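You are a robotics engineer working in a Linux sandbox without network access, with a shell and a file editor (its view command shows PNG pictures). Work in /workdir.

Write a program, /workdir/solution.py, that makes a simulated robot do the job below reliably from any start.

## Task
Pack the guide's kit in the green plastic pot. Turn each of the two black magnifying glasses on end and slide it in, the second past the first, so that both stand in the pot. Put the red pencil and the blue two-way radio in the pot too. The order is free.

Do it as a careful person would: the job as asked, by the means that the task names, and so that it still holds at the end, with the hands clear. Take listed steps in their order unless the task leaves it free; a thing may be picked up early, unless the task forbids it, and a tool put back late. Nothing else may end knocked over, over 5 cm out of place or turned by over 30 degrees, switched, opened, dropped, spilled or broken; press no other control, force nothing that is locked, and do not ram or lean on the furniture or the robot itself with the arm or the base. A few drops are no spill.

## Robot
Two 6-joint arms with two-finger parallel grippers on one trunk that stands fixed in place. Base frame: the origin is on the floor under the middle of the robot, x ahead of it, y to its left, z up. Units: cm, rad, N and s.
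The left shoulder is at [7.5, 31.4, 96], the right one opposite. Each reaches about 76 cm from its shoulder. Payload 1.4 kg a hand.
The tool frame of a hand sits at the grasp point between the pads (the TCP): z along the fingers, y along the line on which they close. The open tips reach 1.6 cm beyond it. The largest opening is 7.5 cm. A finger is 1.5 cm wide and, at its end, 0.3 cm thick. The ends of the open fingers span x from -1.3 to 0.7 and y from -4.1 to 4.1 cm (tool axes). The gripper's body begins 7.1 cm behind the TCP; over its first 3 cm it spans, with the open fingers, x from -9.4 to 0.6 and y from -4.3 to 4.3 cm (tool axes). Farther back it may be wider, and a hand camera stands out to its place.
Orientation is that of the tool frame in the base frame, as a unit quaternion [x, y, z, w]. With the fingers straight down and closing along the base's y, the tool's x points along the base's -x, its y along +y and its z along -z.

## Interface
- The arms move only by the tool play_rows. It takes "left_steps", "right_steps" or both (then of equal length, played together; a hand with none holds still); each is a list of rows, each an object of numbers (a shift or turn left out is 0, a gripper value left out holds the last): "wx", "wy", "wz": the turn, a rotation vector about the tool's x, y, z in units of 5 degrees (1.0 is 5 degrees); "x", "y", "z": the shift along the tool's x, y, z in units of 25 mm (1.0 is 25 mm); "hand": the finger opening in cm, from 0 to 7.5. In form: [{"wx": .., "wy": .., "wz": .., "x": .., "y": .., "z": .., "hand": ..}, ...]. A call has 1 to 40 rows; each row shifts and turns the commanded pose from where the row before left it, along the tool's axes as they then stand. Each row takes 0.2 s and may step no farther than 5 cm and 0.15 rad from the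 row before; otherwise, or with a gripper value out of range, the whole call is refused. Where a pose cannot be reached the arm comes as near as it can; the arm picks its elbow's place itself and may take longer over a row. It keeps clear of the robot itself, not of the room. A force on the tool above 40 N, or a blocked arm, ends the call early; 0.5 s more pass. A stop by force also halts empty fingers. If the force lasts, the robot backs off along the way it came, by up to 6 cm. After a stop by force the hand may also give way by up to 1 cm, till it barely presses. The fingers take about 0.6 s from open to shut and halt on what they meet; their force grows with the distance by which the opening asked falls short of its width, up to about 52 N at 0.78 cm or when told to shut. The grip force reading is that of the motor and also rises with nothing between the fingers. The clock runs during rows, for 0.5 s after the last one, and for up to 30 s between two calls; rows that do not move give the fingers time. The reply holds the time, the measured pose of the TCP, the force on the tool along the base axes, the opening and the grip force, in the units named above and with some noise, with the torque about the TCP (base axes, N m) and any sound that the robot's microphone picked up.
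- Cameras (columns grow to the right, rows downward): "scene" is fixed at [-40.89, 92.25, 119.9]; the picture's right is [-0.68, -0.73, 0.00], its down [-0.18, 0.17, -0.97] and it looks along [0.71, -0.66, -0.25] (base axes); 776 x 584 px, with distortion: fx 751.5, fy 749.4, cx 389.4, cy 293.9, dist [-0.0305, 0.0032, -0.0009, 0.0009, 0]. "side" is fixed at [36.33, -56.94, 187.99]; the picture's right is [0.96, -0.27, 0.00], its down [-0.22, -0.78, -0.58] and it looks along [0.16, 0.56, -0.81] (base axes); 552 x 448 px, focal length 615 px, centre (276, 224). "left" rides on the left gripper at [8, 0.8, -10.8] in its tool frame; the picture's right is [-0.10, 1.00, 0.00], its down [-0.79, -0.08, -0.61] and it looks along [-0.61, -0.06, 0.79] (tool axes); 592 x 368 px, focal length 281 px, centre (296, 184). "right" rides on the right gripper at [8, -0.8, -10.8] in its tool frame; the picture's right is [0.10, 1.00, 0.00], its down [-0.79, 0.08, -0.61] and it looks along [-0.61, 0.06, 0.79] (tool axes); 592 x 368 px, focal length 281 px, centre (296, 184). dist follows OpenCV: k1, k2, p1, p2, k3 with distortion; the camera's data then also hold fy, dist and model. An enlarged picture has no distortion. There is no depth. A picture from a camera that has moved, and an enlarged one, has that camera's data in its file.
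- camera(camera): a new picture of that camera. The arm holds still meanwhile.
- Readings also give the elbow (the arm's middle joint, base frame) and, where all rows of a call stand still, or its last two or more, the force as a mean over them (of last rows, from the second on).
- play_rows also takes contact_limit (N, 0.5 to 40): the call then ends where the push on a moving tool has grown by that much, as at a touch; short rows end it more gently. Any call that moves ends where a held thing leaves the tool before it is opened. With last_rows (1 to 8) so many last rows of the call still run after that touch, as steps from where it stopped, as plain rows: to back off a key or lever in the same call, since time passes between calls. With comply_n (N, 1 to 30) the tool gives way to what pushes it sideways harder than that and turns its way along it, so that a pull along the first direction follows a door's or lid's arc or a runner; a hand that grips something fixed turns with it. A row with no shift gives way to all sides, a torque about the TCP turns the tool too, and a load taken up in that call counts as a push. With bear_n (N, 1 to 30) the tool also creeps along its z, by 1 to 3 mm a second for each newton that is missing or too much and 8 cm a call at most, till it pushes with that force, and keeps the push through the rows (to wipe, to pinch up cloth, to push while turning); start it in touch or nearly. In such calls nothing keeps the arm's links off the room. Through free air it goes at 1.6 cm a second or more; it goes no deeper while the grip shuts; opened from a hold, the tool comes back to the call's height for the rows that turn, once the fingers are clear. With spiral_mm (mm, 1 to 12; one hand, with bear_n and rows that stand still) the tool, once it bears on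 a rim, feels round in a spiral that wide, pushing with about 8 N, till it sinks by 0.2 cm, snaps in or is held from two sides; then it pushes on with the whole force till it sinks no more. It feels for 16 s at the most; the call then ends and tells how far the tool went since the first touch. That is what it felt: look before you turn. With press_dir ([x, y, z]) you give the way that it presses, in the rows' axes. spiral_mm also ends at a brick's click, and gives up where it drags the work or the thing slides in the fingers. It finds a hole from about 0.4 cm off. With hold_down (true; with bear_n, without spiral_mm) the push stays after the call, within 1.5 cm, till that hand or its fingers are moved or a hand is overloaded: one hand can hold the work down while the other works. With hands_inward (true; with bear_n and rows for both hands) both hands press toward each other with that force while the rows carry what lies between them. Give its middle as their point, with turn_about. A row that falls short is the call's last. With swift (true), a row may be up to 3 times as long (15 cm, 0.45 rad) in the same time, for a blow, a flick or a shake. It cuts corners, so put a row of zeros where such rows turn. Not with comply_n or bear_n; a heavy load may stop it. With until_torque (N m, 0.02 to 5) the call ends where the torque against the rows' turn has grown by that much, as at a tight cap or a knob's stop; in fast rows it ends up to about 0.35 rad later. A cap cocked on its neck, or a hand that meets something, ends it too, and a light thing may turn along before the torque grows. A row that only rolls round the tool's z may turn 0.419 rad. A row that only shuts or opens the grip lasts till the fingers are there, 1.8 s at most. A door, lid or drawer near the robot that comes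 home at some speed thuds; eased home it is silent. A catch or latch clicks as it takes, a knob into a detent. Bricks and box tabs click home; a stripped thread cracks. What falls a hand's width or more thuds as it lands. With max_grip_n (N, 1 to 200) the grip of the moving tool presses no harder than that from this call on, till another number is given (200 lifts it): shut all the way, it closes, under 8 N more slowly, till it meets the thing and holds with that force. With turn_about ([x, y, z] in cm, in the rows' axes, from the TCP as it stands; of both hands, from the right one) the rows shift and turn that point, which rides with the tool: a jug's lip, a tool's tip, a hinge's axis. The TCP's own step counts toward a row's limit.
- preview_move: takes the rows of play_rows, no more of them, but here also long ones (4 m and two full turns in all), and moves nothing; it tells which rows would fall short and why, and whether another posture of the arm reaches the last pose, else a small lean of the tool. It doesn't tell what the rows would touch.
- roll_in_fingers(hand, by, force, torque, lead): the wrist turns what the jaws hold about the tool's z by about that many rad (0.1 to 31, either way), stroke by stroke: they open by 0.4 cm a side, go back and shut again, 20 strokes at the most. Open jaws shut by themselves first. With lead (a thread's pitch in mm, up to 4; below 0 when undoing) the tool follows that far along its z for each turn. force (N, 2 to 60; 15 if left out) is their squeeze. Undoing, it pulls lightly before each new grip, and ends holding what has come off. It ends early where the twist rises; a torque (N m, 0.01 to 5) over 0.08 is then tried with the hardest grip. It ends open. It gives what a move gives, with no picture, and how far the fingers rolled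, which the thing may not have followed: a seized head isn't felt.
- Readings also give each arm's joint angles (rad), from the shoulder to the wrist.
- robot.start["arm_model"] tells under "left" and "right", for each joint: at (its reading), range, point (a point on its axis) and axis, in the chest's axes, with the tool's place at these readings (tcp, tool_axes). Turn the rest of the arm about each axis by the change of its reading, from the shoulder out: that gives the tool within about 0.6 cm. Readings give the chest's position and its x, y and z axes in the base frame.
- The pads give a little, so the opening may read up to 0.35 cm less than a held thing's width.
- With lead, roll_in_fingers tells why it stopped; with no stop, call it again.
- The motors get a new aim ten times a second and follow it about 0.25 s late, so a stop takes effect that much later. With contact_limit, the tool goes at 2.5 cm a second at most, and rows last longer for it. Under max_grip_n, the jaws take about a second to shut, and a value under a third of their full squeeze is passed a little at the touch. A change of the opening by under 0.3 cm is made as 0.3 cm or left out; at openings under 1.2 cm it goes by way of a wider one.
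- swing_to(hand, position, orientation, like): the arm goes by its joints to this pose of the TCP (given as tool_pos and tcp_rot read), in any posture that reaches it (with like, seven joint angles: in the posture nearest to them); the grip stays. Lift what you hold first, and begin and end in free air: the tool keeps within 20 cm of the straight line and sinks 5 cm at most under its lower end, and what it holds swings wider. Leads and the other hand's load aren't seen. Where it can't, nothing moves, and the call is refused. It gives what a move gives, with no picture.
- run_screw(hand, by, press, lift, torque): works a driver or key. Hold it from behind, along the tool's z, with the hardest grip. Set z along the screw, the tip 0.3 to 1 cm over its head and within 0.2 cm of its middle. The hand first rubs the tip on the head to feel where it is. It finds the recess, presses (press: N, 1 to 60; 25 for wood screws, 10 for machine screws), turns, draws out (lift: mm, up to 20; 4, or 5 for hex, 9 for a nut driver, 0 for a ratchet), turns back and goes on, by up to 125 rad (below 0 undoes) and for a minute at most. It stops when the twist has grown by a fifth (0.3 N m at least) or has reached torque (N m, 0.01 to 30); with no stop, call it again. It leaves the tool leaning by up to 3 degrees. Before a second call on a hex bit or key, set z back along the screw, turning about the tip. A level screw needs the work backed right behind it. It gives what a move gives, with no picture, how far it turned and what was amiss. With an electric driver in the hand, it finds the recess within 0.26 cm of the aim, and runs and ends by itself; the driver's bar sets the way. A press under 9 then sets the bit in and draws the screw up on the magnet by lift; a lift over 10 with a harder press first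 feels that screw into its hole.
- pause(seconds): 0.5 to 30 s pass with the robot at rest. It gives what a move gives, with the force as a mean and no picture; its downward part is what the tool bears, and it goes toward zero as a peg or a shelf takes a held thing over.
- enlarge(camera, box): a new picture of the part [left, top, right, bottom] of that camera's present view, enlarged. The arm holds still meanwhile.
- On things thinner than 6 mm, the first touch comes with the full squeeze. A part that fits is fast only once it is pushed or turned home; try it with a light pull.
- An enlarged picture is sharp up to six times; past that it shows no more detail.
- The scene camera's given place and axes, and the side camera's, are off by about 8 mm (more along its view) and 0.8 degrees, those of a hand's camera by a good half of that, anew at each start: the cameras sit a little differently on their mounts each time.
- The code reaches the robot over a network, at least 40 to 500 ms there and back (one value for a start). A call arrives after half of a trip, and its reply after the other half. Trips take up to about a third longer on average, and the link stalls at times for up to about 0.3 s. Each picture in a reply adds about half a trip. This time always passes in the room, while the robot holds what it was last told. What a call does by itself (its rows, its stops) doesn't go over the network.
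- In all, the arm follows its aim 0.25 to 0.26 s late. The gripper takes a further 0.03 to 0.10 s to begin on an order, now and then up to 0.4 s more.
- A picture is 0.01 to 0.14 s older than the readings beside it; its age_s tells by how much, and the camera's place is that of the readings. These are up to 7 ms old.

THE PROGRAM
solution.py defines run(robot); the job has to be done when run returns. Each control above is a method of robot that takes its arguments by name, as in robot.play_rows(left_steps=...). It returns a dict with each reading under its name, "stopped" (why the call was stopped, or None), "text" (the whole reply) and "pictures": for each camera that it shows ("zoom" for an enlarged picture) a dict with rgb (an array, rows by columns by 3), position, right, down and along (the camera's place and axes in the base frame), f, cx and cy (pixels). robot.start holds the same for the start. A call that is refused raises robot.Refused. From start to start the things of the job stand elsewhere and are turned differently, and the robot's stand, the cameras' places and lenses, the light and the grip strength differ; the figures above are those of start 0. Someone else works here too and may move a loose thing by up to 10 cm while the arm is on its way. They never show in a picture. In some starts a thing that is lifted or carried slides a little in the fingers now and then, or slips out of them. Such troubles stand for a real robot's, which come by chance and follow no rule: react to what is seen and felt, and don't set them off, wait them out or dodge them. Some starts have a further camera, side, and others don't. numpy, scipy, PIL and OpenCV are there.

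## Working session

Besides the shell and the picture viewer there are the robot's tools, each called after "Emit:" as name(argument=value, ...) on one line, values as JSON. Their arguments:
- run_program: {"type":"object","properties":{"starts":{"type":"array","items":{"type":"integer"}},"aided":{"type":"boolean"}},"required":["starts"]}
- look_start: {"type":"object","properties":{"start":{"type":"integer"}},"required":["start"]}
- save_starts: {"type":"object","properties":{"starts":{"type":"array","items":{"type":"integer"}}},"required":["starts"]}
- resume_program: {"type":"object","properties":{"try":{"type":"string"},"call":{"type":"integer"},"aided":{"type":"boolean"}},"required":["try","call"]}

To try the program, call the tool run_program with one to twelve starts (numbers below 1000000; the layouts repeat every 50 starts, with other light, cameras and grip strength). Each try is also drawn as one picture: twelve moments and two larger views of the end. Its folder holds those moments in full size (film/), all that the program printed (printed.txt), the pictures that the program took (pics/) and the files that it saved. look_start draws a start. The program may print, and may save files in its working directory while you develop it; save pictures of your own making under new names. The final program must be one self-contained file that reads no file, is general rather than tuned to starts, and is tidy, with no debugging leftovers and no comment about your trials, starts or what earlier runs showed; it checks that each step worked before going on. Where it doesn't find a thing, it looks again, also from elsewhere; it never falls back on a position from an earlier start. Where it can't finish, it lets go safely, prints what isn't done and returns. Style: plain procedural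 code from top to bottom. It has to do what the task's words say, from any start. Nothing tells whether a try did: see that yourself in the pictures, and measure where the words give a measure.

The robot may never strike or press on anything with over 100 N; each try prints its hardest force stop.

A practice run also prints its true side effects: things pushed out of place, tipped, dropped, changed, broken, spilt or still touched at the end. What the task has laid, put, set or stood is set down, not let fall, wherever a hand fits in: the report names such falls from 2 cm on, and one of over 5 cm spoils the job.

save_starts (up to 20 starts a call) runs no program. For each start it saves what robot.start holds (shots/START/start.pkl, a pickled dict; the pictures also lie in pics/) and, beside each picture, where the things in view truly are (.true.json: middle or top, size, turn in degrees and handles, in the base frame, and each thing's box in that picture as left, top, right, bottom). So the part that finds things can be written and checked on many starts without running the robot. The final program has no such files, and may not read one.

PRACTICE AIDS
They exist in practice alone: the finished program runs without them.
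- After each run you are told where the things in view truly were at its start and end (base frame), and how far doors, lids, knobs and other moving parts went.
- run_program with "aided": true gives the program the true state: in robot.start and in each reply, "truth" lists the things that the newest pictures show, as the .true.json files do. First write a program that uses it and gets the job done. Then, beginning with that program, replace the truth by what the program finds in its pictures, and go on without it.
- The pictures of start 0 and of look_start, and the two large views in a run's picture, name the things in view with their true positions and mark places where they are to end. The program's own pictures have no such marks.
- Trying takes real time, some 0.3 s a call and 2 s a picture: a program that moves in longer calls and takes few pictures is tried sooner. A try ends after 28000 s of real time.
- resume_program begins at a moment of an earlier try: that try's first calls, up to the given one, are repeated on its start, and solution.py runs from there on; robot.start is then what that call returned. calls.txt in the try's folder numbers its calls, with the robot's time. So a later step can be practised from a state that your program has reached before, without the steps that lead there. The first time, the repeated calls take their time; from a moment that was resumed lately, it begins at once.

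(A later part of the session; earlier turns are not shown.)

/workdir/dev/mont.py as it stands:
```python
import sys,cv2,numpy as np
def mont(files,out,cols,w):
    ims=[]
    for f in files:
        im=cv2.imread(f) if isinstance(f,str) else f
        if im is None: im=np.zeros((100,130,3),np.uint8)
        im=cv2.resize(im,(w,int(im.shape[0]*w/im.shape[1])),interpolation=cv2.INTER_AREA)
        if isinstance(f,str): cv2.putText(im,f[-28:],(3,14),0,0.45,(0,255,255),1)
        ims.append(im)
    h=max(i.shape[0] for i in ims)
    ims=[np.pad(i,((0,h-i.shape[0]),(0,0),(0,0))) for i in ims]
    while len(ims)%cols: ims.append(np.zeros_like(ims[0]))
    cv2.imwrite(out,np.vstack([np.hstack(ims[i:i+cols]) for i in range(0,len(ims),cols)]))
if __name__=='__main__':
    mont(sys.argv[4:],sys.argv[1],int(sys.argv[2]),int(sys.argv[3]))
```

```bash
cd /workdir; pip list 2>/dev/null | head -40; which gcc g++ cc; cat > solution.py <<'E'
import numpy as np, pickle
def run(robot):
    print(robot.start['truth'])
    log=[]
    for cam in ('scene','side'):
        p=robot.start['pictures'][cam]
        for t in robot.start['truth'] if isinstance(robot.start['truth'],list) else []:
            c=np.array(t['centre'])-p['position']
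            z=c@p['along']; u=p['cx']+p['f']*(c@p['right'])/z; v=p['cy']+p['f']*(c@p['down'])/z
            r=p['f']*12/z
            if t['name'] in('computer mouse','award certificate stand'): continue
            try:
                o=robot.enlarge(camera=cam,box=[int(u-r),int(v-r),int(u+r),int(v+r)])
                z=o['pictures']['zoom']
                print(cam,t['name'],[int(u-r),int(v-r),int(u+r),int(v+r)],{k:(b.shape if k=='rgb' else b) for k,b in z.items()})
            except robot.Refused as e: print('refused',e)
    def show(o): print(o['text'],'\n',list(o['pictures']),o['stopped'],'\n')
    show(robot.play_rows(left_steps=[{'x':-1.0}]*4))
    show(robot.play_rows(left_steps=[{'x':0.0}]*2))
    for i in range(4):
        o=robot.play_rows(left_steps=[{'z':0.04}]); print(o['left_tool_pos'],o['left_tcp_rot'],o['clock'])
    for i in range(4):
        o=robot.play_rows(left_steps=[{'z':-0.04}]); print(o['left_tool_pos'],o['left_tcp_rot'],o['clock'])
    show(robot.preview_move(left_steps=[{'x':-20.0}]))
    show(robot.pause(seconds=1))
    show(robot.camera(camera='left'))
E
```

```text
which: no gcc in (/usr/local/sbin:/usr/local/bin:/usr/sbin:/usr/bin:/sbin:/bin)
which: no g++ in (/usr/local/sbin:/usr/local/bin:/usr/sbin:/usr/bin:/sbin:/bin)
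which: no cc in (/usr/local/sbin:/usr/local/bin:/usr/sbin:/usr/bin:/sbin:/bin)
```

Emit:
run_program(starts=[3], aided=true)

```text
start 3: the program ran to its end; ended at 17 s after 23 calls; force stops 0; side effects: none; picture: runs/004_start3/film.png
truly, at the start (base frame, cm): magnifying glass middle [52.0, 32.4, 70.6], turned -145.0 degrees; plastic plant pot middle [62.9, 12.5, 76.0], turned 80.0 degrees; magnifying glass middle [43.5, 12.3, 70.6], turned -90.0 degrees; coloured pencil middle [49.4, -3.9, 70.4], turned -95.0 degrees; two-way radio middle [55.0, -21.0, 79.2], turned -13.0 degrees; computer mouse middle [45.2, 59.2, 71.9], turned -60.0 degrees; award certificate stand middle [61.0, 59.2, 92.0], turned -88.0 degrees
truly, at the end (base frame, cm): magnifying glass middle [52.0, 32.4, 70.6], turned -145.0 degrees; plastic plant pot middle [62.9, 12.5, 76.0], turned 80.0 degrees; magnifying glass middle [43.5, 12.3, 70.6], turned -90.0 degrees; coloured pencil middle [49.4, -3.9, 70.4], turned -95.0 degrees; two-way radio middle [55.0, -21.0, 79.2], turned -13.0 degrees; award certificate stand middle [61.0, 59.2, 92.0], turned -88.0 degrees; computer mouse middle [45.2, 59.2, 71.9], turned -60.0 degrees
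, 1.358, 1.484, 1.576, 0.761]
right_elbow: [12.99, -23.3, 121.3]
left joints allow a turn about the tool's z of: [1.571, -2.618]
chest position: [0.01, 0.01, 96.01]
chest axes: [[1.0, 0.0, 0.0], [0.0, 1.0, 0.0], [0.0, 0.0, 1.0]] 
 [] None 

clock: 6.4
left_tool_pos: [34.07, 49.27, 101.2]
left_tcp_rot: [0.0, 1.0, 0.006, 0.003]
left_ft_force: [-3.4, -1.5, -3.5]
left_mean force: [-4.41, -1.99, -2.45]
left_torque: [0.0, -0.06, -0.04]
left_grip_width: 7.5
left_finger_force: 0.1
left_joint angles: [-0.532, 0.421, 0.0, 1.185, 1.525, 1.578, -0.532]
left_elbow: [17.0, 36.49, 120.09]
right_tool_pos: [26.69, -6.06, 101.16]
right_tcp_rot: [-0.002, 1.0, 0.0, 0.003]
right_ft_force: [0.5, -1.0, -0.2]
right_mean force: [-0.12, 0.18, 0.09]
right_torque: [0.0, 0.01, -0.02]
right_grip_width: 7.5
right_finger_force: 0.0
right_joint angles: [0.764, 0.295, 0.0, 1.358, 1.484, 1.576, 0.761]
right_elbow: [12.99, -23.3, 121.3]
left joints allow a turn about the tool's z of: [1.571, -2.618]
chest position: [0.01, 0.01, 96.01]
chest axes: [[1.0, 0.0, 0.0], [0.0, 1.0, 0.0], [0.0, 0.0, 1.0]] 
 [] None 

[34.09, 49.25, 101.17] [0.0, 1.0, 0.006, 0.003] 7.4
[33.97, 49.2, 100.98] [-0.001, 1.0, 0.004, 0.001] 8.4
[33.93, 49.14, 100.71] [0.0, 1.0, 0.003, -0.001] 9.3
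[33.91, 49.13, 100.69] [0.0, 1.0, 0.003, -0.002] 10.3
[33.91, 49.13, 100.68] [0.0, 1.0, 0.003, -0.002] 11.3
[33.93, 49.06, 100.71] [0.0, 1.0, 0.003, -0.002] 12.3
[33.93, 49.07, 100.7] [0.0, 1.0, 0.003, -0.002] 13.2
[33.91, 49.04, 100.72] [0.0, 1.0, 0.003, -0.003] 14.2
left hand would fall short: row 1 (row 1: joint 4 at its end (1 is at the shoulder); short by 48.8 cm and 0.0 rad; no clear posture reaches the last pose from here) 
 [] None 

clock: 16.2
left_tool_pos: [33.91, 49.04, 100.72]
left_tcp_rot: [0.0, 1.0, 0.003, -0.003]
left_ft_force: [0.5, 0.9, -0.1]
left_mean force: [0.45, 0.62, -0.48]
left_torque: [0.0, -0.02, -0.07]
left_grip_width: 7.5
left_finger_force: 0.1
left_joint angles: [-0.531, 0.419, 0.0, 1.21, 1.515, 1.578, -0.529]
left_elbow: [17.0, 36.4, 120.11]
right_tool_pos: [26.69, -6.06, 101.16]
right_tcp_rot: [-0.002, 1.0, 0.0, 0.003]
right_ft_force: [-0.4, 0.1, 1.1]
right_mean force: [-0.08, 0.1, -0.06]
right_torque: [0.03, 0.0, 0.0]
right_grip_width: 7.5
right_finger_force: 0.0
right_joint angles: [0.764, 0.295, 0.0, 1.358, 1.484, 1.576, 0.761]
right_elbow: [12.99, -23.3, 121.3]
chest position: [0.01, 0.01, 96.01]
chest axes: [[1.0, 0.0, 0.0], [0.0, 1.0, 0.0], [0.0, 0.0, 1.0]] 
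 [] None 

taken 
 ['left'] None
```

```bash
cd /workdir; ls -R runs/004_start3 | head -60; cut -c1-700 runs/004_start3/printed.txt | head -16; cat runs/004_start3/calls.txt | cut -c1-200 | head -14; python3 -m pip list 2>/dev/null; python3 -V; ls $(python3 -c "import numpy,os;print(os.path.dirname(os.path.dirname(numpy.__file__)))")
```

```text
runs/004_start3:
calls.txt
film
film.png
pics
printed.txt
solution.py

runs/004_start3/film:
00_0s.png
01_0s.png
02_5s.png
03_5s.png
04_5s.png
05_10s.png
06_10s.png
07_16s.png
08_16s.png
09_16s.png
10_17s.png
11_17s.png

runs/004_start3/pics:
000_left.json
000_left.png
000_right.json
000_right.png
000_scene.json
000_scene.png
000_side.json
000_side.png
001_zoom.json
001_zoom.png
002_zoom.json
002_zoom.png
003_zoom.json
003_zoom.png
004_zoom.json
004_zoom.png
005_zoom.json
005_zoom.png
006_zoom.json
006_zoom.png
007_zoom.json
007_zoom.png
008_zoom.json
008_zoom.png
024_left.json
024_left.png
[{'name': 'magnifying glass', 'centre': [52.0, 32.4, 70.6], 'size': [18.3, 8.6, 1.2], 'yaw': -145.0, 'tilt': 0, 'foot_top_z': [70.0, 71.2]}, {'name': 'plastic plant pot', 'centre': [62.9, 12.5, 76.0], 'size': [13.0, 13.0, 12.0], 'yaw': 80.0, 'tilt': 0, 'foot_top_z': [70.0, 82.0]}, {'name': 'magnifying glass', 'centre': [43.5, 12.3, 70.6], 'size': [18.3, 8.6, 1.2], 'yaw': -90.0, 'tilt': 0, 'foot_top_z': [70.0, 71.2]}, {'name': 'coloured pencil', 'centre': [49.4, -3.9, 70.4], 'size': [1.0, 14.0, 0.8], 'yaw': -95.0, 'tilt': 0, 'foot_top_z': [70.0, 70.8]}, {'name': 'two-way radio', 'centre': [55.0, -21.0, 79.2], 'size': [5.8, 3.4, 18.5], 'yaw': -13.0, 'tilt': 0, 'foot_top_z': [70.0, 88.5]}, {'na
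scene magnifying glass [339, 288, 490, 439] {'position': array([ 33.39, -70.87, 114.84]), 'right': array([ 0.9902, -0.1394,  0.    ]), 'down': array([-0.0413, -0.2936, -0.955 ]), 'along': array([ 0.1331,  0.9457, -0.2965]), 'f': 2742.1, 'cx': 291.4, 'cy': 22.8, 'age_s': 0.084, 'rgb': (584, 776, 3)}
scene plastic plant pot [431, 289, 613, 470] {'position': array([ 33.39, -70.87, 114.84]), 'right': array([ 0.9902, -0.1394,  0.    ]), 'down': array([-0.0413, -0.2936, -0.955 ]), 'along': array([ 0.1331,  0.9457, -0.2965]), 'f': 2282.0, 'cx': -37.9, 'cy': 15.5, 'age_s': 0.093, 'rgb': (584, 776, 3)}
scene magnifying glass [285, 335, 469, 519] {'position': array([ 33.39, -70.87, 114.84]), 'right': array([ 0.9902, -0.1394,  0.    ]), 'down': array([-0.0413, -0.2936, -0.955 ]), 'along': array([ 0.1331,  0.9457, -0.2965]), 'f': 2242.4, 'cx': 427.4, 'cy': -129.6, 'age_s': 0.102, 'rgb': (584, 776, 3)}
refused 603 is not a number from 0 to 584
refused 652 is not a number from 0 to 584
side magnifying glass [166, 294, 304, 432] {'position': array([ 48.79,  78.51, 148.71]), 'right': array([-0.9966,  0.0826,  0.    ]), 'down': array([ 0.0575,  0.6935, -0.7181]), 'along': array([-0.0593, -0.7157, -0.6959]), 'f': 1624.1, 'cx': 409.1, 'cy': -227.2, 'age_s': 0.113, 'rgb': (448, 552, 3)}
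side plastic plant pot [113, 199, 237, 323] {'position': array([ 48.79,  78.51, 148.71]), 'right': array([-0.9966,  0.0826,  0.    ]), 'down': array([ 0.0575,  0.6935, -0.7181]), 'along': array([-0.0593, -0.7157, -0.6959]), 'f': 1807.5, 'cx': 640.9, 'cy': 90.3, 'age_s': 0.112, 'rgb': (448, 552, 3)}
side magnifying glass [216, 213, 333, 331] {'position': array([ 48.79,  78.51, 148.71]), 'right': array([-0.9966,  0.0826,  0.    ]), 'down': array([ 0.0575,  0.6935, -0.7181]), 'along': array([-0.0593, -0.7157, -0.6959]), 'f': 1899.4, 'cx': 281.7, 'cy': 41.8, 'age_s': 0.111, 'rgb': (448, 552, 3)}
side coloured pencil [190, 167, 296, 273] {'position': array([ 48.79,  78.51, 148.71]), 'right': array([-0.9966,  0.0826,  0.    ]), 'down': array([ 0.0575,  0.6935, -0.7181]), 'along': array([-0.0593, -0.7157, -0.6959]), 'f': 2114.4, 'cx': 415.5, 'cy': 240.9, 'age_s': 0.086, 'rgb': (448, 552, 3)}
side two-way radio [165, 95, 265, 195] {'position': array([ 48.79,  78.51, 148.71]), 'right': array([-0.9966,  0.0826,  0.    ]), 'down': array([ 0.0575,  0.6935, -0.7181]), 'along': array([-0.0593, -0.7157, -0.6959]), 'f': 2241.3, 'cx': 549.3, 'cy': 577.9, 'age_s': 0.085, 'rgb': (448, 552, 3)}
clock: 5.3
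left_tool_pos: [34.04, 49.26, 101.2]
left_tcp_rot: [0.0, 1.0, 0.006, 0.002]
left_ft_force: [-6.8, -2.9, -4.5]
left_torque: [0.01, -0.06, -0.03]
1 0.2 s enlarge
2 0.6 s enlarge
3 1.0 s enlarge
4 1.9 s enlarge
5 2.3 s enlarge
6 2.7 s enlarge
7 3.1 s enlarge
8 3.5 s enlarge
9 5.3 s play_rows
10 6.4 s play_rows
11 7.4 s play_rows
12 8.4 s play_rows
13 9.3 s play_rows
14 10.3 s play_rows
Python 3.13.15
OpenGL
PIL
__pycache__
absl
absl_py-2.2.2.dist-info
etils
etils-1.12.0.dist-info
fsspec
fsspec-2024.12.0.dist-info
glfw
glfw-2.10.0.dist-info
importlib_resources
importlib_resources-6.4.4.dist-info
mujoco
mujoco-3.10.0.dist-info
mujoco.libs
numpy
numpy-2.3.5.dist-info
numpy.libs
pillow-12.3.0.dist-info
pillow.libs
pyopengl-3.1.10.dist-info
scipy
scipy-1.16.1.dist-info
scipy.libs
typing_extensions-4.15.0.dist-info
typing_extensions.py
zipp
zipp-3.21.0.dist-info
```

```bash
cd /workdir; python3 dev/mont.py dev/m1.png 3 600 runs/004_start3/pics/00{2,3,5,6,7,8}_zoom.png
```

```text
(no output)
```

View /workdir/dev/m1.png

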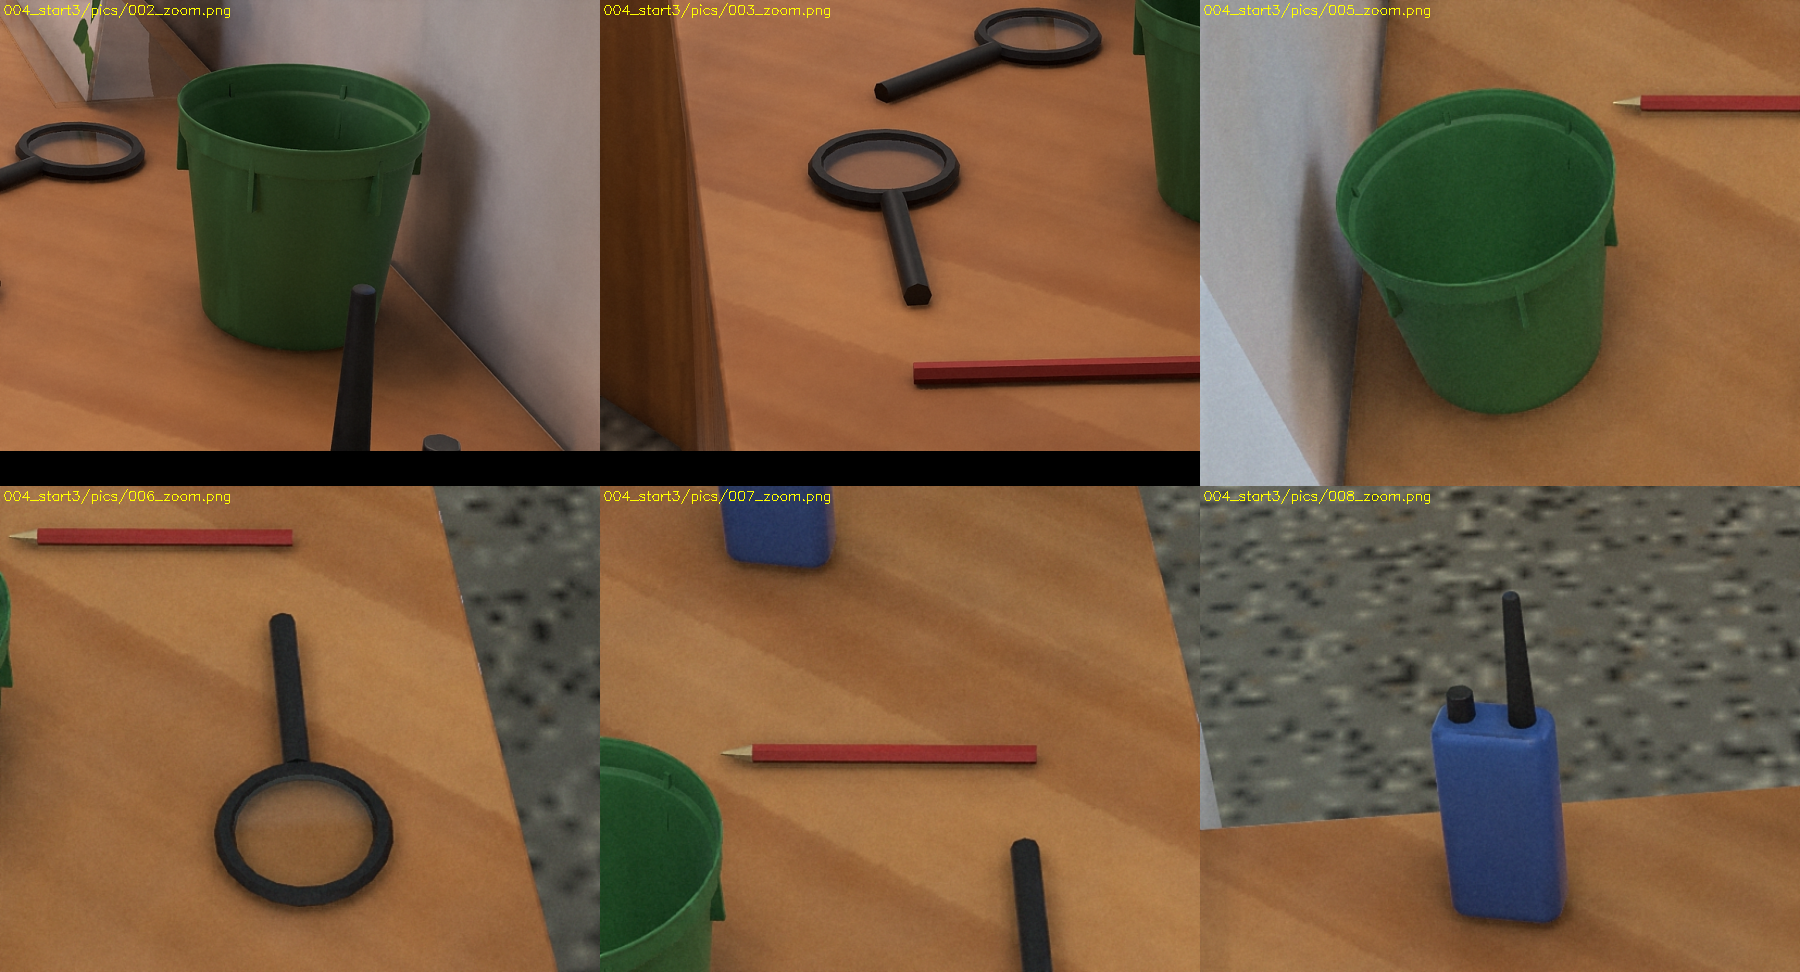

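```bash
cd /workdir; cat > solution.py <<'E'
import numpy as np, pickle
def run(robot):
    log=[]
    for cam in ('scene','side'):
        p=robot.start['pictures'][cam]
        H,W=p['rgb'].shape[:2]
        for t in robot.start['truth']:
            if t['name'] in('computer mouse',): continue
            c=np.array(t['centre'])-p['position']
            z=c@p['along']; u=p['cx']+p['f']*(c@p['right'])/z; v=p['cy']+p['f']*(c@p['down'])/z
            r=p['f']*(30 if 'award' in t['name'] else 12)/z
            if not(0<u<W and 0<v<H): continue
            box=[max(0,int(u-r)),max(0,int(v-r)),min(W,int(u+r)),min(H,int(v+r))]
            o=robot.enlarge(camera=cam,box=box)
            log.append((cam,t,o['pictures']['zoom']))
    pickle.dump((robot.start['truth'],log),open('zooms.pkl','wb'))
E
```

```text
(no output)
```

Emit:
run_program(starts=[4,8,9,30], aided=true)

```text
start 4: the program ran to its end; ended at 5 s after 10 calls; force stops 0; side effects: none; picture: runs/005_start4/film.png
truly, at the start (base frame, cm): magnifying glass middle [41.2, 38.7, 70.6], turned -110.0 degrees; plastic plant pot middle [57.9, -0.6, 76.0], turned 172.0 degrees; magnifying glass middle [39.4, 15.0, 70.6], turned 108.0 degrees; coloured pencil middle [35.1, -17.7, 70.4], turned 131.0 degrees; two-way radio middle [46.0, -21.3, 79.2], turned -95.0 degrees
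truly, at the end (base frame, cm): magnifying glass middle [41.2, 38.7, 70.6], turned -110.0 degrees; plastic plant pot middle [57.9, -0.6, 76.0], turned 172.0 degrees; magnifying glass middle [39.4, 15.0, 70.6], turned 108.0 degrees; coloured pencil middle [35.1, -17.7, 70.4], turned 131.0 degrees; two-way radio middle [46.0, -21.3, 79.2], turned -95.0 degrees

start 8: the program ran to its end; ended at 3 s after 11 calls; force stops 0; side effects: none; picture: runs/005_start8/film.png
truly, at the start (base frame, cm): magnifying glass middle [58.2, 37.6, 70.6], turned 0.0 degrees; plastic plant pot middle [64.1, 15.9, 76.0], turned -171.0 degrees; magnifying glass middle [42.2, 12.1, 70.6], turned 179.0 degrees; coloured pencil middle [53.6, -10.7, 70.4], turned 24.0 degrees; two-way radio middle [62.4, 0.0, 79.2], turned -169.0 degrees; computer mouse middle [45.2, 64.3, 71.9], turned -60.0 degrees; award certificate stand middle [61.0, 64.3, 92.0], turned -88.0 degrees
truly, at the end (base frame, cm): magnifying glass middle [58.2, 37.6, 70.6], turned 0.0 degrees; plastic plant pot middle [64.1, 15.9, 76.0], turned -171.0 degrees; magnifying glass middle [42.2, 12.1, 70.6], turned 179.0 degrees; coloured pencil middle [53.6, -10.7, 70.4], turned 24.0 degrees; two-way radio middle [62.4, 0.0, 79.2], turned -169.0 degrees; computer mouse middle [45.2, 64.3, 71.9], turned -60.0 degrees; award certificate stand middle [61.0, 64.3, 92.0], turned -88.0 degrees

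start 9: the program ran to its end; ended at 4 s after 11 calls; force stops 0; side effects: none; picture: runs/005_start9/film.png
truly, at the start (base frame, cm): magnifying glass middle [60.2, 31.4, 70.6], turned 19.0 degrees; plastic plant pot middle [59.2, 11.5, 76.0], turned 52.0 degrees; magnifying glass middle [42.2, 19.3, 70.6], turned 101.0 degrees; coloured pencil middle [42.3, 0.9, 70.4], turned 166.0 degrees; two-way radio middle [56.3, -5.2, 79.2], turned 150.0 degrees; computer mouse middle [45.2, 62.4, 71.9], turned -60.0 degrees; award certificate stand middle [61.0, 62.4, 92.0], turned -88.0 degrees
truly, at the end (base frame, cm): magnifying glass middle [60.2, 31.4, 70.6], turned 19.0 degrees; plastic plant pot middle [59.2, 11.5, 76.0], turned 52.0 degrees; magnifying glass middle [42.2, 19.3, 70.6], turned 101.0 degrees; coloured pencil middle [42.3, 0.9, 70.4], turned 166.0 degrees; two-way radio middle [56.3, -5.2, 79.2], turned 150.0 degrees; computer mouse middle [45.2, 62.4, 71.9], turned -60.0 degrees; award certificate stand middle [61.0, 62.4, 92.0], turned -88.0 degrees

start 30: the program ran to its end; ended at 6 s after 10 calls; force stops 0; side effects: none; picture: runs/005_start30/film.png
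truly, at the start (base frame, cm): magnifying glass middle [49.2, 39.5, 70.6], turned -89.0 degrees; plastic plant pot middle [59.4, 8.2, 76.0], turned 66.0 degrees; magnifying glass middle [40.7, 5.8, 70.6], turned -85.0 degrees; coloured pencil middle [39.9, -12.1, 70.4], turned 2.0 degrees; two-way radio middle [67.9, -18.3, 79.2], turned -153.0 degrees
truly, at the end (base frame, cm): magnifying glass middle [49.2, 39.5, 70.6], turned -89.0 degrees; plastic plant pot middle [59.4, 8.2, 76.0], turned 66.0 degrees; magnifying glass middle [40.7, 5.8, 70.6], turned -85.0 degrees; coloured pencil middle [39.9, -12.1, 70.4], turned 2.0 degrees; two-way radio middle [67.9, -18.3, 79.2], turned -153.0 degrees
```

```bash
cd /workdir; ls runs runs/*start4
```

```text
runs:
004_start3
005_start30
005_start4
005_start8
005_start9

runs/005_start4:
calls.txt
film
film.png
pics
printed.txt
solution.py
zooms.pkl
```

```bash
cd /workdir; cat > dev/shape.py <<'E'
import pickle,glob,sys,numpy as np,cv2
from scipy.spatial.transform import Rotation as Rot
from scipy.optimize import least_squares
from scipy.ndimage import map_coordinates
def proj(p,P):
    c=(P-p['position'])@np.array([p['right'],p['down'],p['along']]).T
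    return c[:,:2]/c[:,2:]*p['f']+[p['cx'],p['cy']]
A=np.linspace(0,2*np.pi,48,endpoint=False)
def circ(r,z,x=0): return np.c_[x+r*np.cos(A),r*np.sin(A),np.full(48,z)]
def rbox(a,b,c,r):
    s=np.array([[np.cos(t)*np.cos(e),np.sin(t)*np.cos(e),np.sin(e)] for t in A[::3] for e in np.linspace(-np.pi/2,np.pi/2,9)])*r
    return np.vstack([s+[i*(a/2-r),j*(b/2-r),c/2+k*(c/2-r)] for i in(-1,1) for j in(-1,1) for k in(-1,1)])
def model(n):
    if 'pot' in n: return [np.vstack([circ(4.6,0),circ(4.95,0.4),circ(6.1,10.6)]),np.vstack([circ(6.42,10.6),circ(6.5,12)])]
    if 'radio' in n: return [rbox(5.8,3.4,11.5,.6),np.vstack([circ(.7,11.5,-1.5),circ(.4,18.5,-1.5)]),np.vstack([circ(.65,11.5,1.5),circ(.65,13,1.5)])]
    if 'magn' in n: return [np.vstack([circ(4.3,.6,-4.85)]),circ(3.4,.6,-4.85),np.vstack([circ(.6,-.6)[:,[2,0,1]],circ(.6,9.15)[:,[2,0,1]]])+[0,0,.6]]
    if 'penc' in n: return [np.vstack([circ(.43,-7)[:,[0,2,1]],circ(.43,5.4)[:,[0,2,1]]])+[0,0,.4],np.array([[0,7,.4],[0,5.4,.4],[.4,5.4,.4]])]
out=[]
for f in sorted(glob.glob('runs/005*/zooms.pkl')):
    tr,log=pickle.load(open(f,'rb'))
    for cam,t,p in log:
        if sys.argv[1] not in t['name'] or cam not in sys.argv[2]: continue
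        im=p['rgb'][:,:,::-1].copy()
        R=Rot.from_euler('z',t['yaw'],degrees=True).as_matrix(); o=np.array([*t['centre'][:2],70])
        parts=[proj(p,q@R.T+o) for q in model(t['name'])]
        x=np.log(cv2.GaussianBlur(p['rgb'].astype(np.float32),(0,0),1)+5); a=x[...,0]-x[...,1]; b=x[...,2]-x[...,1]
        m={'pot':(a<-.25)&(b<-.2),'radio':(b-a>.5),'magn':(x.max(2)<np.log(60))&(abs(a)<.25),'penc':(a+b>.6)&(a>.6)}[sys.argv[1]].astype(np.float32)
        t_=np.zeros_like(m)
        for i,q in enumerate(parts):
            if sys.argv[1]=='radio' and i: continue
            cv2.fillConvexPoly(t_,cv2.convexHull(np.round(q).astype(np.int32)),0 if (sys.argv[1]=='magn' and i==1) else 1)
        cc=cv2.matchTemplate(np.pad(m,100),t_,cv2.TM_CCORR); d=np.array(cv2.minMaxLoc(cc)[3])-100
        for q in parts: cv2.polylines(im,[np.round(cv2.convexHull((q+d).astype(np.float32))*8).astype(np.int32)],True,(0,255,255),1,cv2.LINE_AA,3)
        c=(np.vstack(parts)+d); lo=np.maximum(c.min(0)-25,0).astype(int); hi=(c.max(0)+25).astype(int)
        im=im[lo[1]:hi[1],lo[0]:hi[0]]; s=600/max(im.shape[:2]); im=cv2.resize(im,None,fx=s,fy=s)
        out.append(np.pad(im,((0,601-im.shape[0]),(0,601-im.shape[1]),(0,0))))
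sys.path.insert(0,'dev'); from mont import mont
mont(out[:int(sys.argv[4])],sys.argv[3],int(sys.argv[4]),600)
E
python3 dev/shape.py pot scene dev/a.png 3; python3 dev/shape.py radio scene dev/b.png 3; python3 dev/shape.py magn side dev/c.png 3;python3 dev/mont.py dev/m1.png 1 1800 dev/a.png dev/b.png dev/c.png
```

```text
(no output)
```

View /workdir/dev/m1.png

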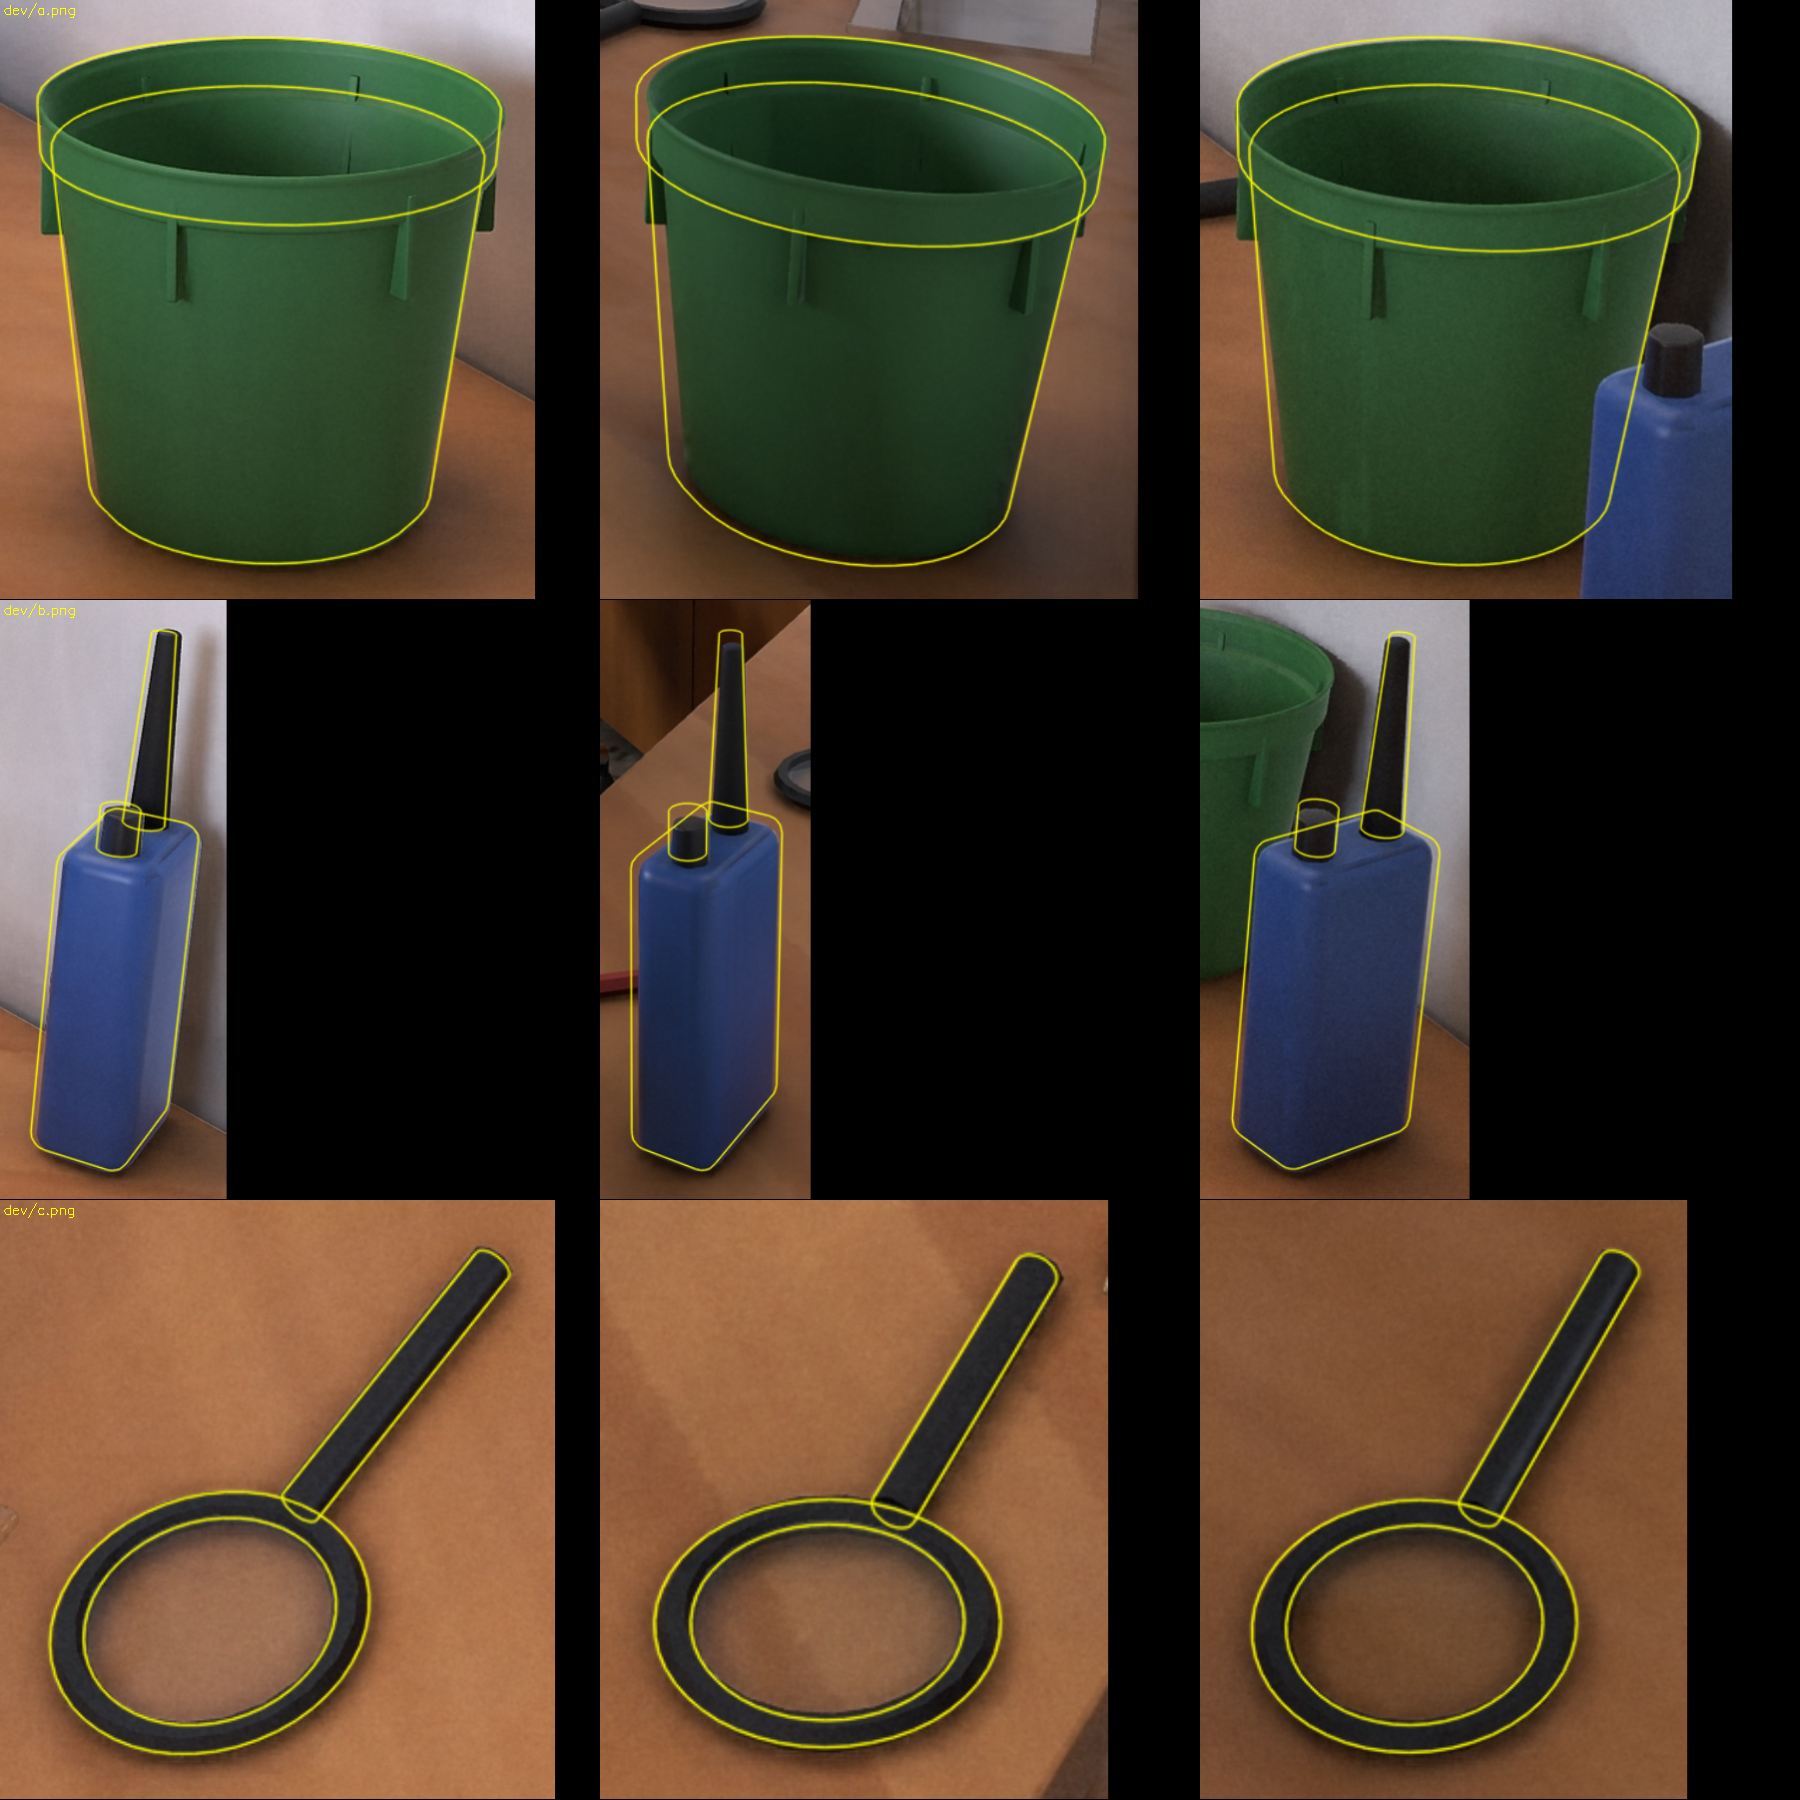

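```bash
cd /workdir; mkdir -p src; cat > dev/kin0.py <<'E'
import numpy as np, cv2, pickle
from scipy.spatial.transform import Rotation
def turn(v): return Rotation.from_rotvec(v).as_matrix()
def frame(R,p):
    T=np.eye(4); T[:3,:3]=R; T[:3,3]=p; return T
def pose(o,h): return frame(Rotation.from_quat(o[h+'_tcp_rot']).as_matrix(),o[h+'_tool_pos'])
def tool(az,pitch,roll=0):
    # pitch: 90 = straight down, 0 = level
    return turn([0,0,np.radians(az)])@turn([0,np.radians(90+pitch),0])@turn([0,0,np.radians(roll)])
def rows(A,B,step=3.0,ang=0.14):
    w=Rotation.from_matrix(A[:3,:3].T@B[:3,:3]).as_rotvec(); d=B[:3,3]-A[:3,3]
    n=int(max(np.linalg.norm(d)/step,np.linalg.norm(w)/ang))+1
    out=[]
    for i in range(n):
        s=(A[:3,:3]@turn(w*i/n)).T@d/n/2.5; r=np.degrees(w/n)/5
        out.append(dict(zip(('x','y','z','wx','wy','wz'),map(float,[*s,*r]))))
    return out
S={}
def brief(o,h): return f"t={o['clock']} p={o[h+'_tool_pos']} f={o[h+'_ft_force']} mf={o.get(h+'_mean force')} w={o[h+'_grip_width']} ff={o[h+'_finger_force']} stop={o['stopped']}"
def go(robot,h,B,step=3.0,**k):
    o=robot.play_rows(**{h+'_steps':rows(pose(S['o'],h),B,step)},**k); S['o']=o
    e=np.linalg.inv(B)@pose(o,h)
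    print(h,brief(o,h),'err',np.round(pose(o,h)[:3,3]-B[:3,3],2),np.round(np.degrees(Rotation.from_matrix(e[:3,:3]).as_rotvec()),1))
    return o
def play(robot,h,r,**k):
    o=robot.play_rows(**{h+'_steps':r},**k); S['o']=o; print(h,brief(o,h)); return o
def zoom(robot,cam,P,rad):
    p=robot.start['pictures'][cam] if cam in('scene','side') else robot.camera(camera=cam)['pictures'][cam]
    H,W=p['rgb'].shape[:2]
    c=np.array(P)-p['position']; z=c@p['along']; u=p['cx']+p['f']*(c@p['right'])/z; v=p['cy']+p['f']*(c@p['down'])/z; r=p['f']*rad/z
    return robot.enlarge(camera=cam,box=[max(0,int(u-r)),max(0,int(v-r)),min(W,int(u+r)),min(H,int(v+r))])['pictures']['zoom']
E
cat dev/kin0.py > solution.py; cat >> solution.py <<'E'
def run(robot):
    S['o']=robot.start; log=[]
    h='right'
    for roll in (0,60,110,-60):
        B=frame(tool(0,90,roll),[42,-14,86]); go(robot,h,B); go(robot,h,B)
        log.append((S['o'],zoom(robot,'scene',[42,-14,97],20),zoom(robot,'side',[42,-14,97],20)))
    B=frame(tool(0,90,0),[42,-14,80]); go(robot,h,B)
    for w in (7.5,5,3,1.2,0):
        play(robot,h,[{'hand':w}]); play(robot,h,[{}]*2)
        log.append((S['o'],robot.camera(camera=h)['pictures'][h],zoom(robot,'scene',[42,-14,86],12)))
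    play(robot,h,[{'hand':3}])
    for lim in (3,6,10):
        go(robot,h,frame(tool(0,90,0),[42,-14,76]))
        o=go(robot,h,frame(tool(0,90,0),[42,-14,70.6]),step=0.3,contact_limit=lim)
        print(o['text'][:300])
        play(robot,h,[{}]*3)
    for b in (1,3,6):
        go(robot,h,frame(tool(0,90,0),[42,-14,76]))
        go(robot,h,frame(tool(0,90,0),[42,-14,73]))
        for i in range(2):
            o=play(robot,h,[{}]*8,bear_n=b)
        play(robot,h,[{}]*3)
    print(o['text'])
    go(robot,h,frame(tool(0,90,0),[42,-14,76]))
    for z in np.arange(73,70.5,-.3): go(robot,h,frame(tool(0,90,0),[42,-14,z]))
    go(robot,h,frame(tool(0,90,0),[42,-14,86]))
    pickle.dump(log,open('log.pkl','wb'))
E
```

```text
(no output)
```

Emit:
run_program(starts=[3], aided=true)

```text
start 3: the program ran to its end; ended at 90 s after 73 calls; force stops 0; side effects: none; picture: runs/006_start3/film.png
truly, at the start (base frame, cm): magnifying glass middle [52.0, 32.4, 70.6], turned -145.0 degrees; plastic plant pot middle [62.9, 12.5, 76.0], turned 80.0 degrees; magnifying glass middle [43.5, 12.3, 70.6], turned -90.0 degrees; coloured pencil middle [49.4, -3.9, 70.4], turned -95.0 degrees; two-way radio middle [55.0, -21.0, 79.2], turned -13.0 degrees; computer mouse middle [45.2, 59.2, 71.9], turned -60.0 degrees; award certificate stand middle [61.0, 59.2, 92.0], turned -88.0 degrees
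truly, at the end (base frame, cm): magnifying glass middle [52.0, 32.4, 70.6], turned -145.0 degrees; plastic plant pot middle [62.9, 12.5, 76.0], turned 80.0 degrees; magnifying glass middle [43.5, 12.3, 70.6], turned -90.0 degrees; coloured pencil middle [49.4, -3.9, 70.4], turned -95.0 degrees; two-way radio middle [55.0, -21.0, 79.2], turned -13.0 degrees; computer mouse middle [45.2, 59.2, 71.9], turned -60.0 degrees; award certificate stand middle [61.0, 59.2, 92.0], turned -88.0 degrees
truly, parts that move: binocular cupboard door turns from 0 (shut) to 100 (open) degrees: 0 at the start, 0 to 0 on the way, 0 at the end
=[-3.48, -1.23, 3.17] w=3.0 ff=0.1 stop=None
right t=76.7 p=[42.36, -13.87, 71.52] f=[-3.7, -2.2, 8.1] mf=[-5.04, -1.94, 7.27] w=2.99 ff=0.0 stop=None
right t=78.0 p=[42.36, -13.87, 71.52] f=[-4.1, -0.9, 7.7] mf=[-3.65, -1.94, 7.91] w=2.99 ff=0.0 stop=None
clock: 76.7
left_tool_pos: [23.89, 48.94, 101.0]
left_tcp_rot: [-0.001, 1.0, 0.005, 0.0]
left_ft_force: [1.2, 0.2, 0.8]
left_mean force: [0.15, -0.12, 0.06]
left_torque: [0.01, -0.03, 0.02]
left_grip_width: 7.5
left_finger_force: 0.0
left_joint angles: [-0.7, 0.077, 0.0, 1.627, 1.431, 1.58, -0.698]
left_elbow: [9.1, 32.6, 122.31]
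right_tool_pos: [42.36, -13.87, 71.52]
right_tcp_rot: [0.0, 1.0, 0.002, 0.004]
right_ft_force: [-3.7, -2.2, 8.1]
right_mean force: [-5.04, -1.94, 7.27]
right_torque: [0.01, -0.08, 0.01]
right_grip_width: 2.99
right_finger_force: 0.0
right_joint angles: [0.375, 0.965, 0.0, 1.504, 0.665, 1.569, 0.377]
right_elbow: [28.08, -21.3, 110.98]
right joints allow a turn about the tool's z of: [1.745, -2.443]
chest position: [-0.0, 0.01, 96.01]
chest axes: [[1.0, 0.0, 0.0001], [0.0, 1.0, 0.0], [-0.0001, 0.0, 1.0]]
right t=79.2 p=[41.72, -14.26, 73.98] f=[3.2, 0.9, -2.6] mf=None w=3.0 ff=0.2 stop=None err [-0.28 -0.26 -2.02] [0.2 0.7 0.1]
right t=80.2 p=[42.27, -13.98, 73.87] f=[-4.9, -1.6, 1.5] mf=None w=3.0 ff=0.1 stop=None err [0.27 0.02 0.87] [-0.3 -0.5  0.1]
right t=81.2 p=[42.31, -14.0, 72.85] f=[-1.3, -0.2, 2.6] mf=None w=3.0 ff=0.1 stop=None err [0.31 0.   0.15] [-0.2 -0.6  0. ]
right t=82.1 p=[41.89, -14.02, 72.23] f=[0.1, -0.6, 0.5] mf=None w=3.0 ff=0.1 stop=None err [-0.11 -0.02 -0.17] [ 0.2  0.3 -0. ]
right t=83.1 p=[42.06, -13.95, 72.18] f=[-2.3, -0.5, 2.4] mf=None w=3.0 ff=0.1 stop=None err [0.06 0.05 0.08] [ 0.  -0.1  0. ]
right t=84.1 p=[42.07, -13.9, 71.72] f=[2.8, 0.2, 1.0] mf=None w=3.0 ff=0.0 stop=None err [ 0.07  0.1  -0.08] [ 0.  -0.2  0. ]
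right t=85.0 p=[42.11, -13.99, 71.63] f=[2.9, 1.5, 2.3] mf=None w=3.0 ff=0.0 stop=None err [0.11 0.01 0.13] [-0.1 -0.3  0. ]
right t=86.0 p=[42.1, -14.01, 71.59] f=[-3.3, -1.4, 3.7] mf=None w=3.0 ff=0.1 stop=None err [ 0.1  -0.01  0.39] [ 0.  -0.2  0.1]
right t=87.0 p=[42.06, -13.91, 71.54] f=[-2.5, -2.1, 7.0] mf=None w=2.99 ff=0.0 stop=None err [0.06 0.09 0.64] [-0.1 -0.2 -0.2]
right t=88.0 p=[42.08, -13.93, 71.49] f=[-2.9, -1.7, 11.1] mf=None w=2.99 ff=0.0 stop=None err [0.08 0.07 0.89] [ 0.1  0.3 -0.1]
right t=89.8 p=[41.24, -14.45, 82.83] f=[7.1, 2.7, -1.7] mf=None w=3.0 ff=0.1 stop=None err [-0.76 -0.45 -3.17] [ 0.7  1.8 -0. ]
```

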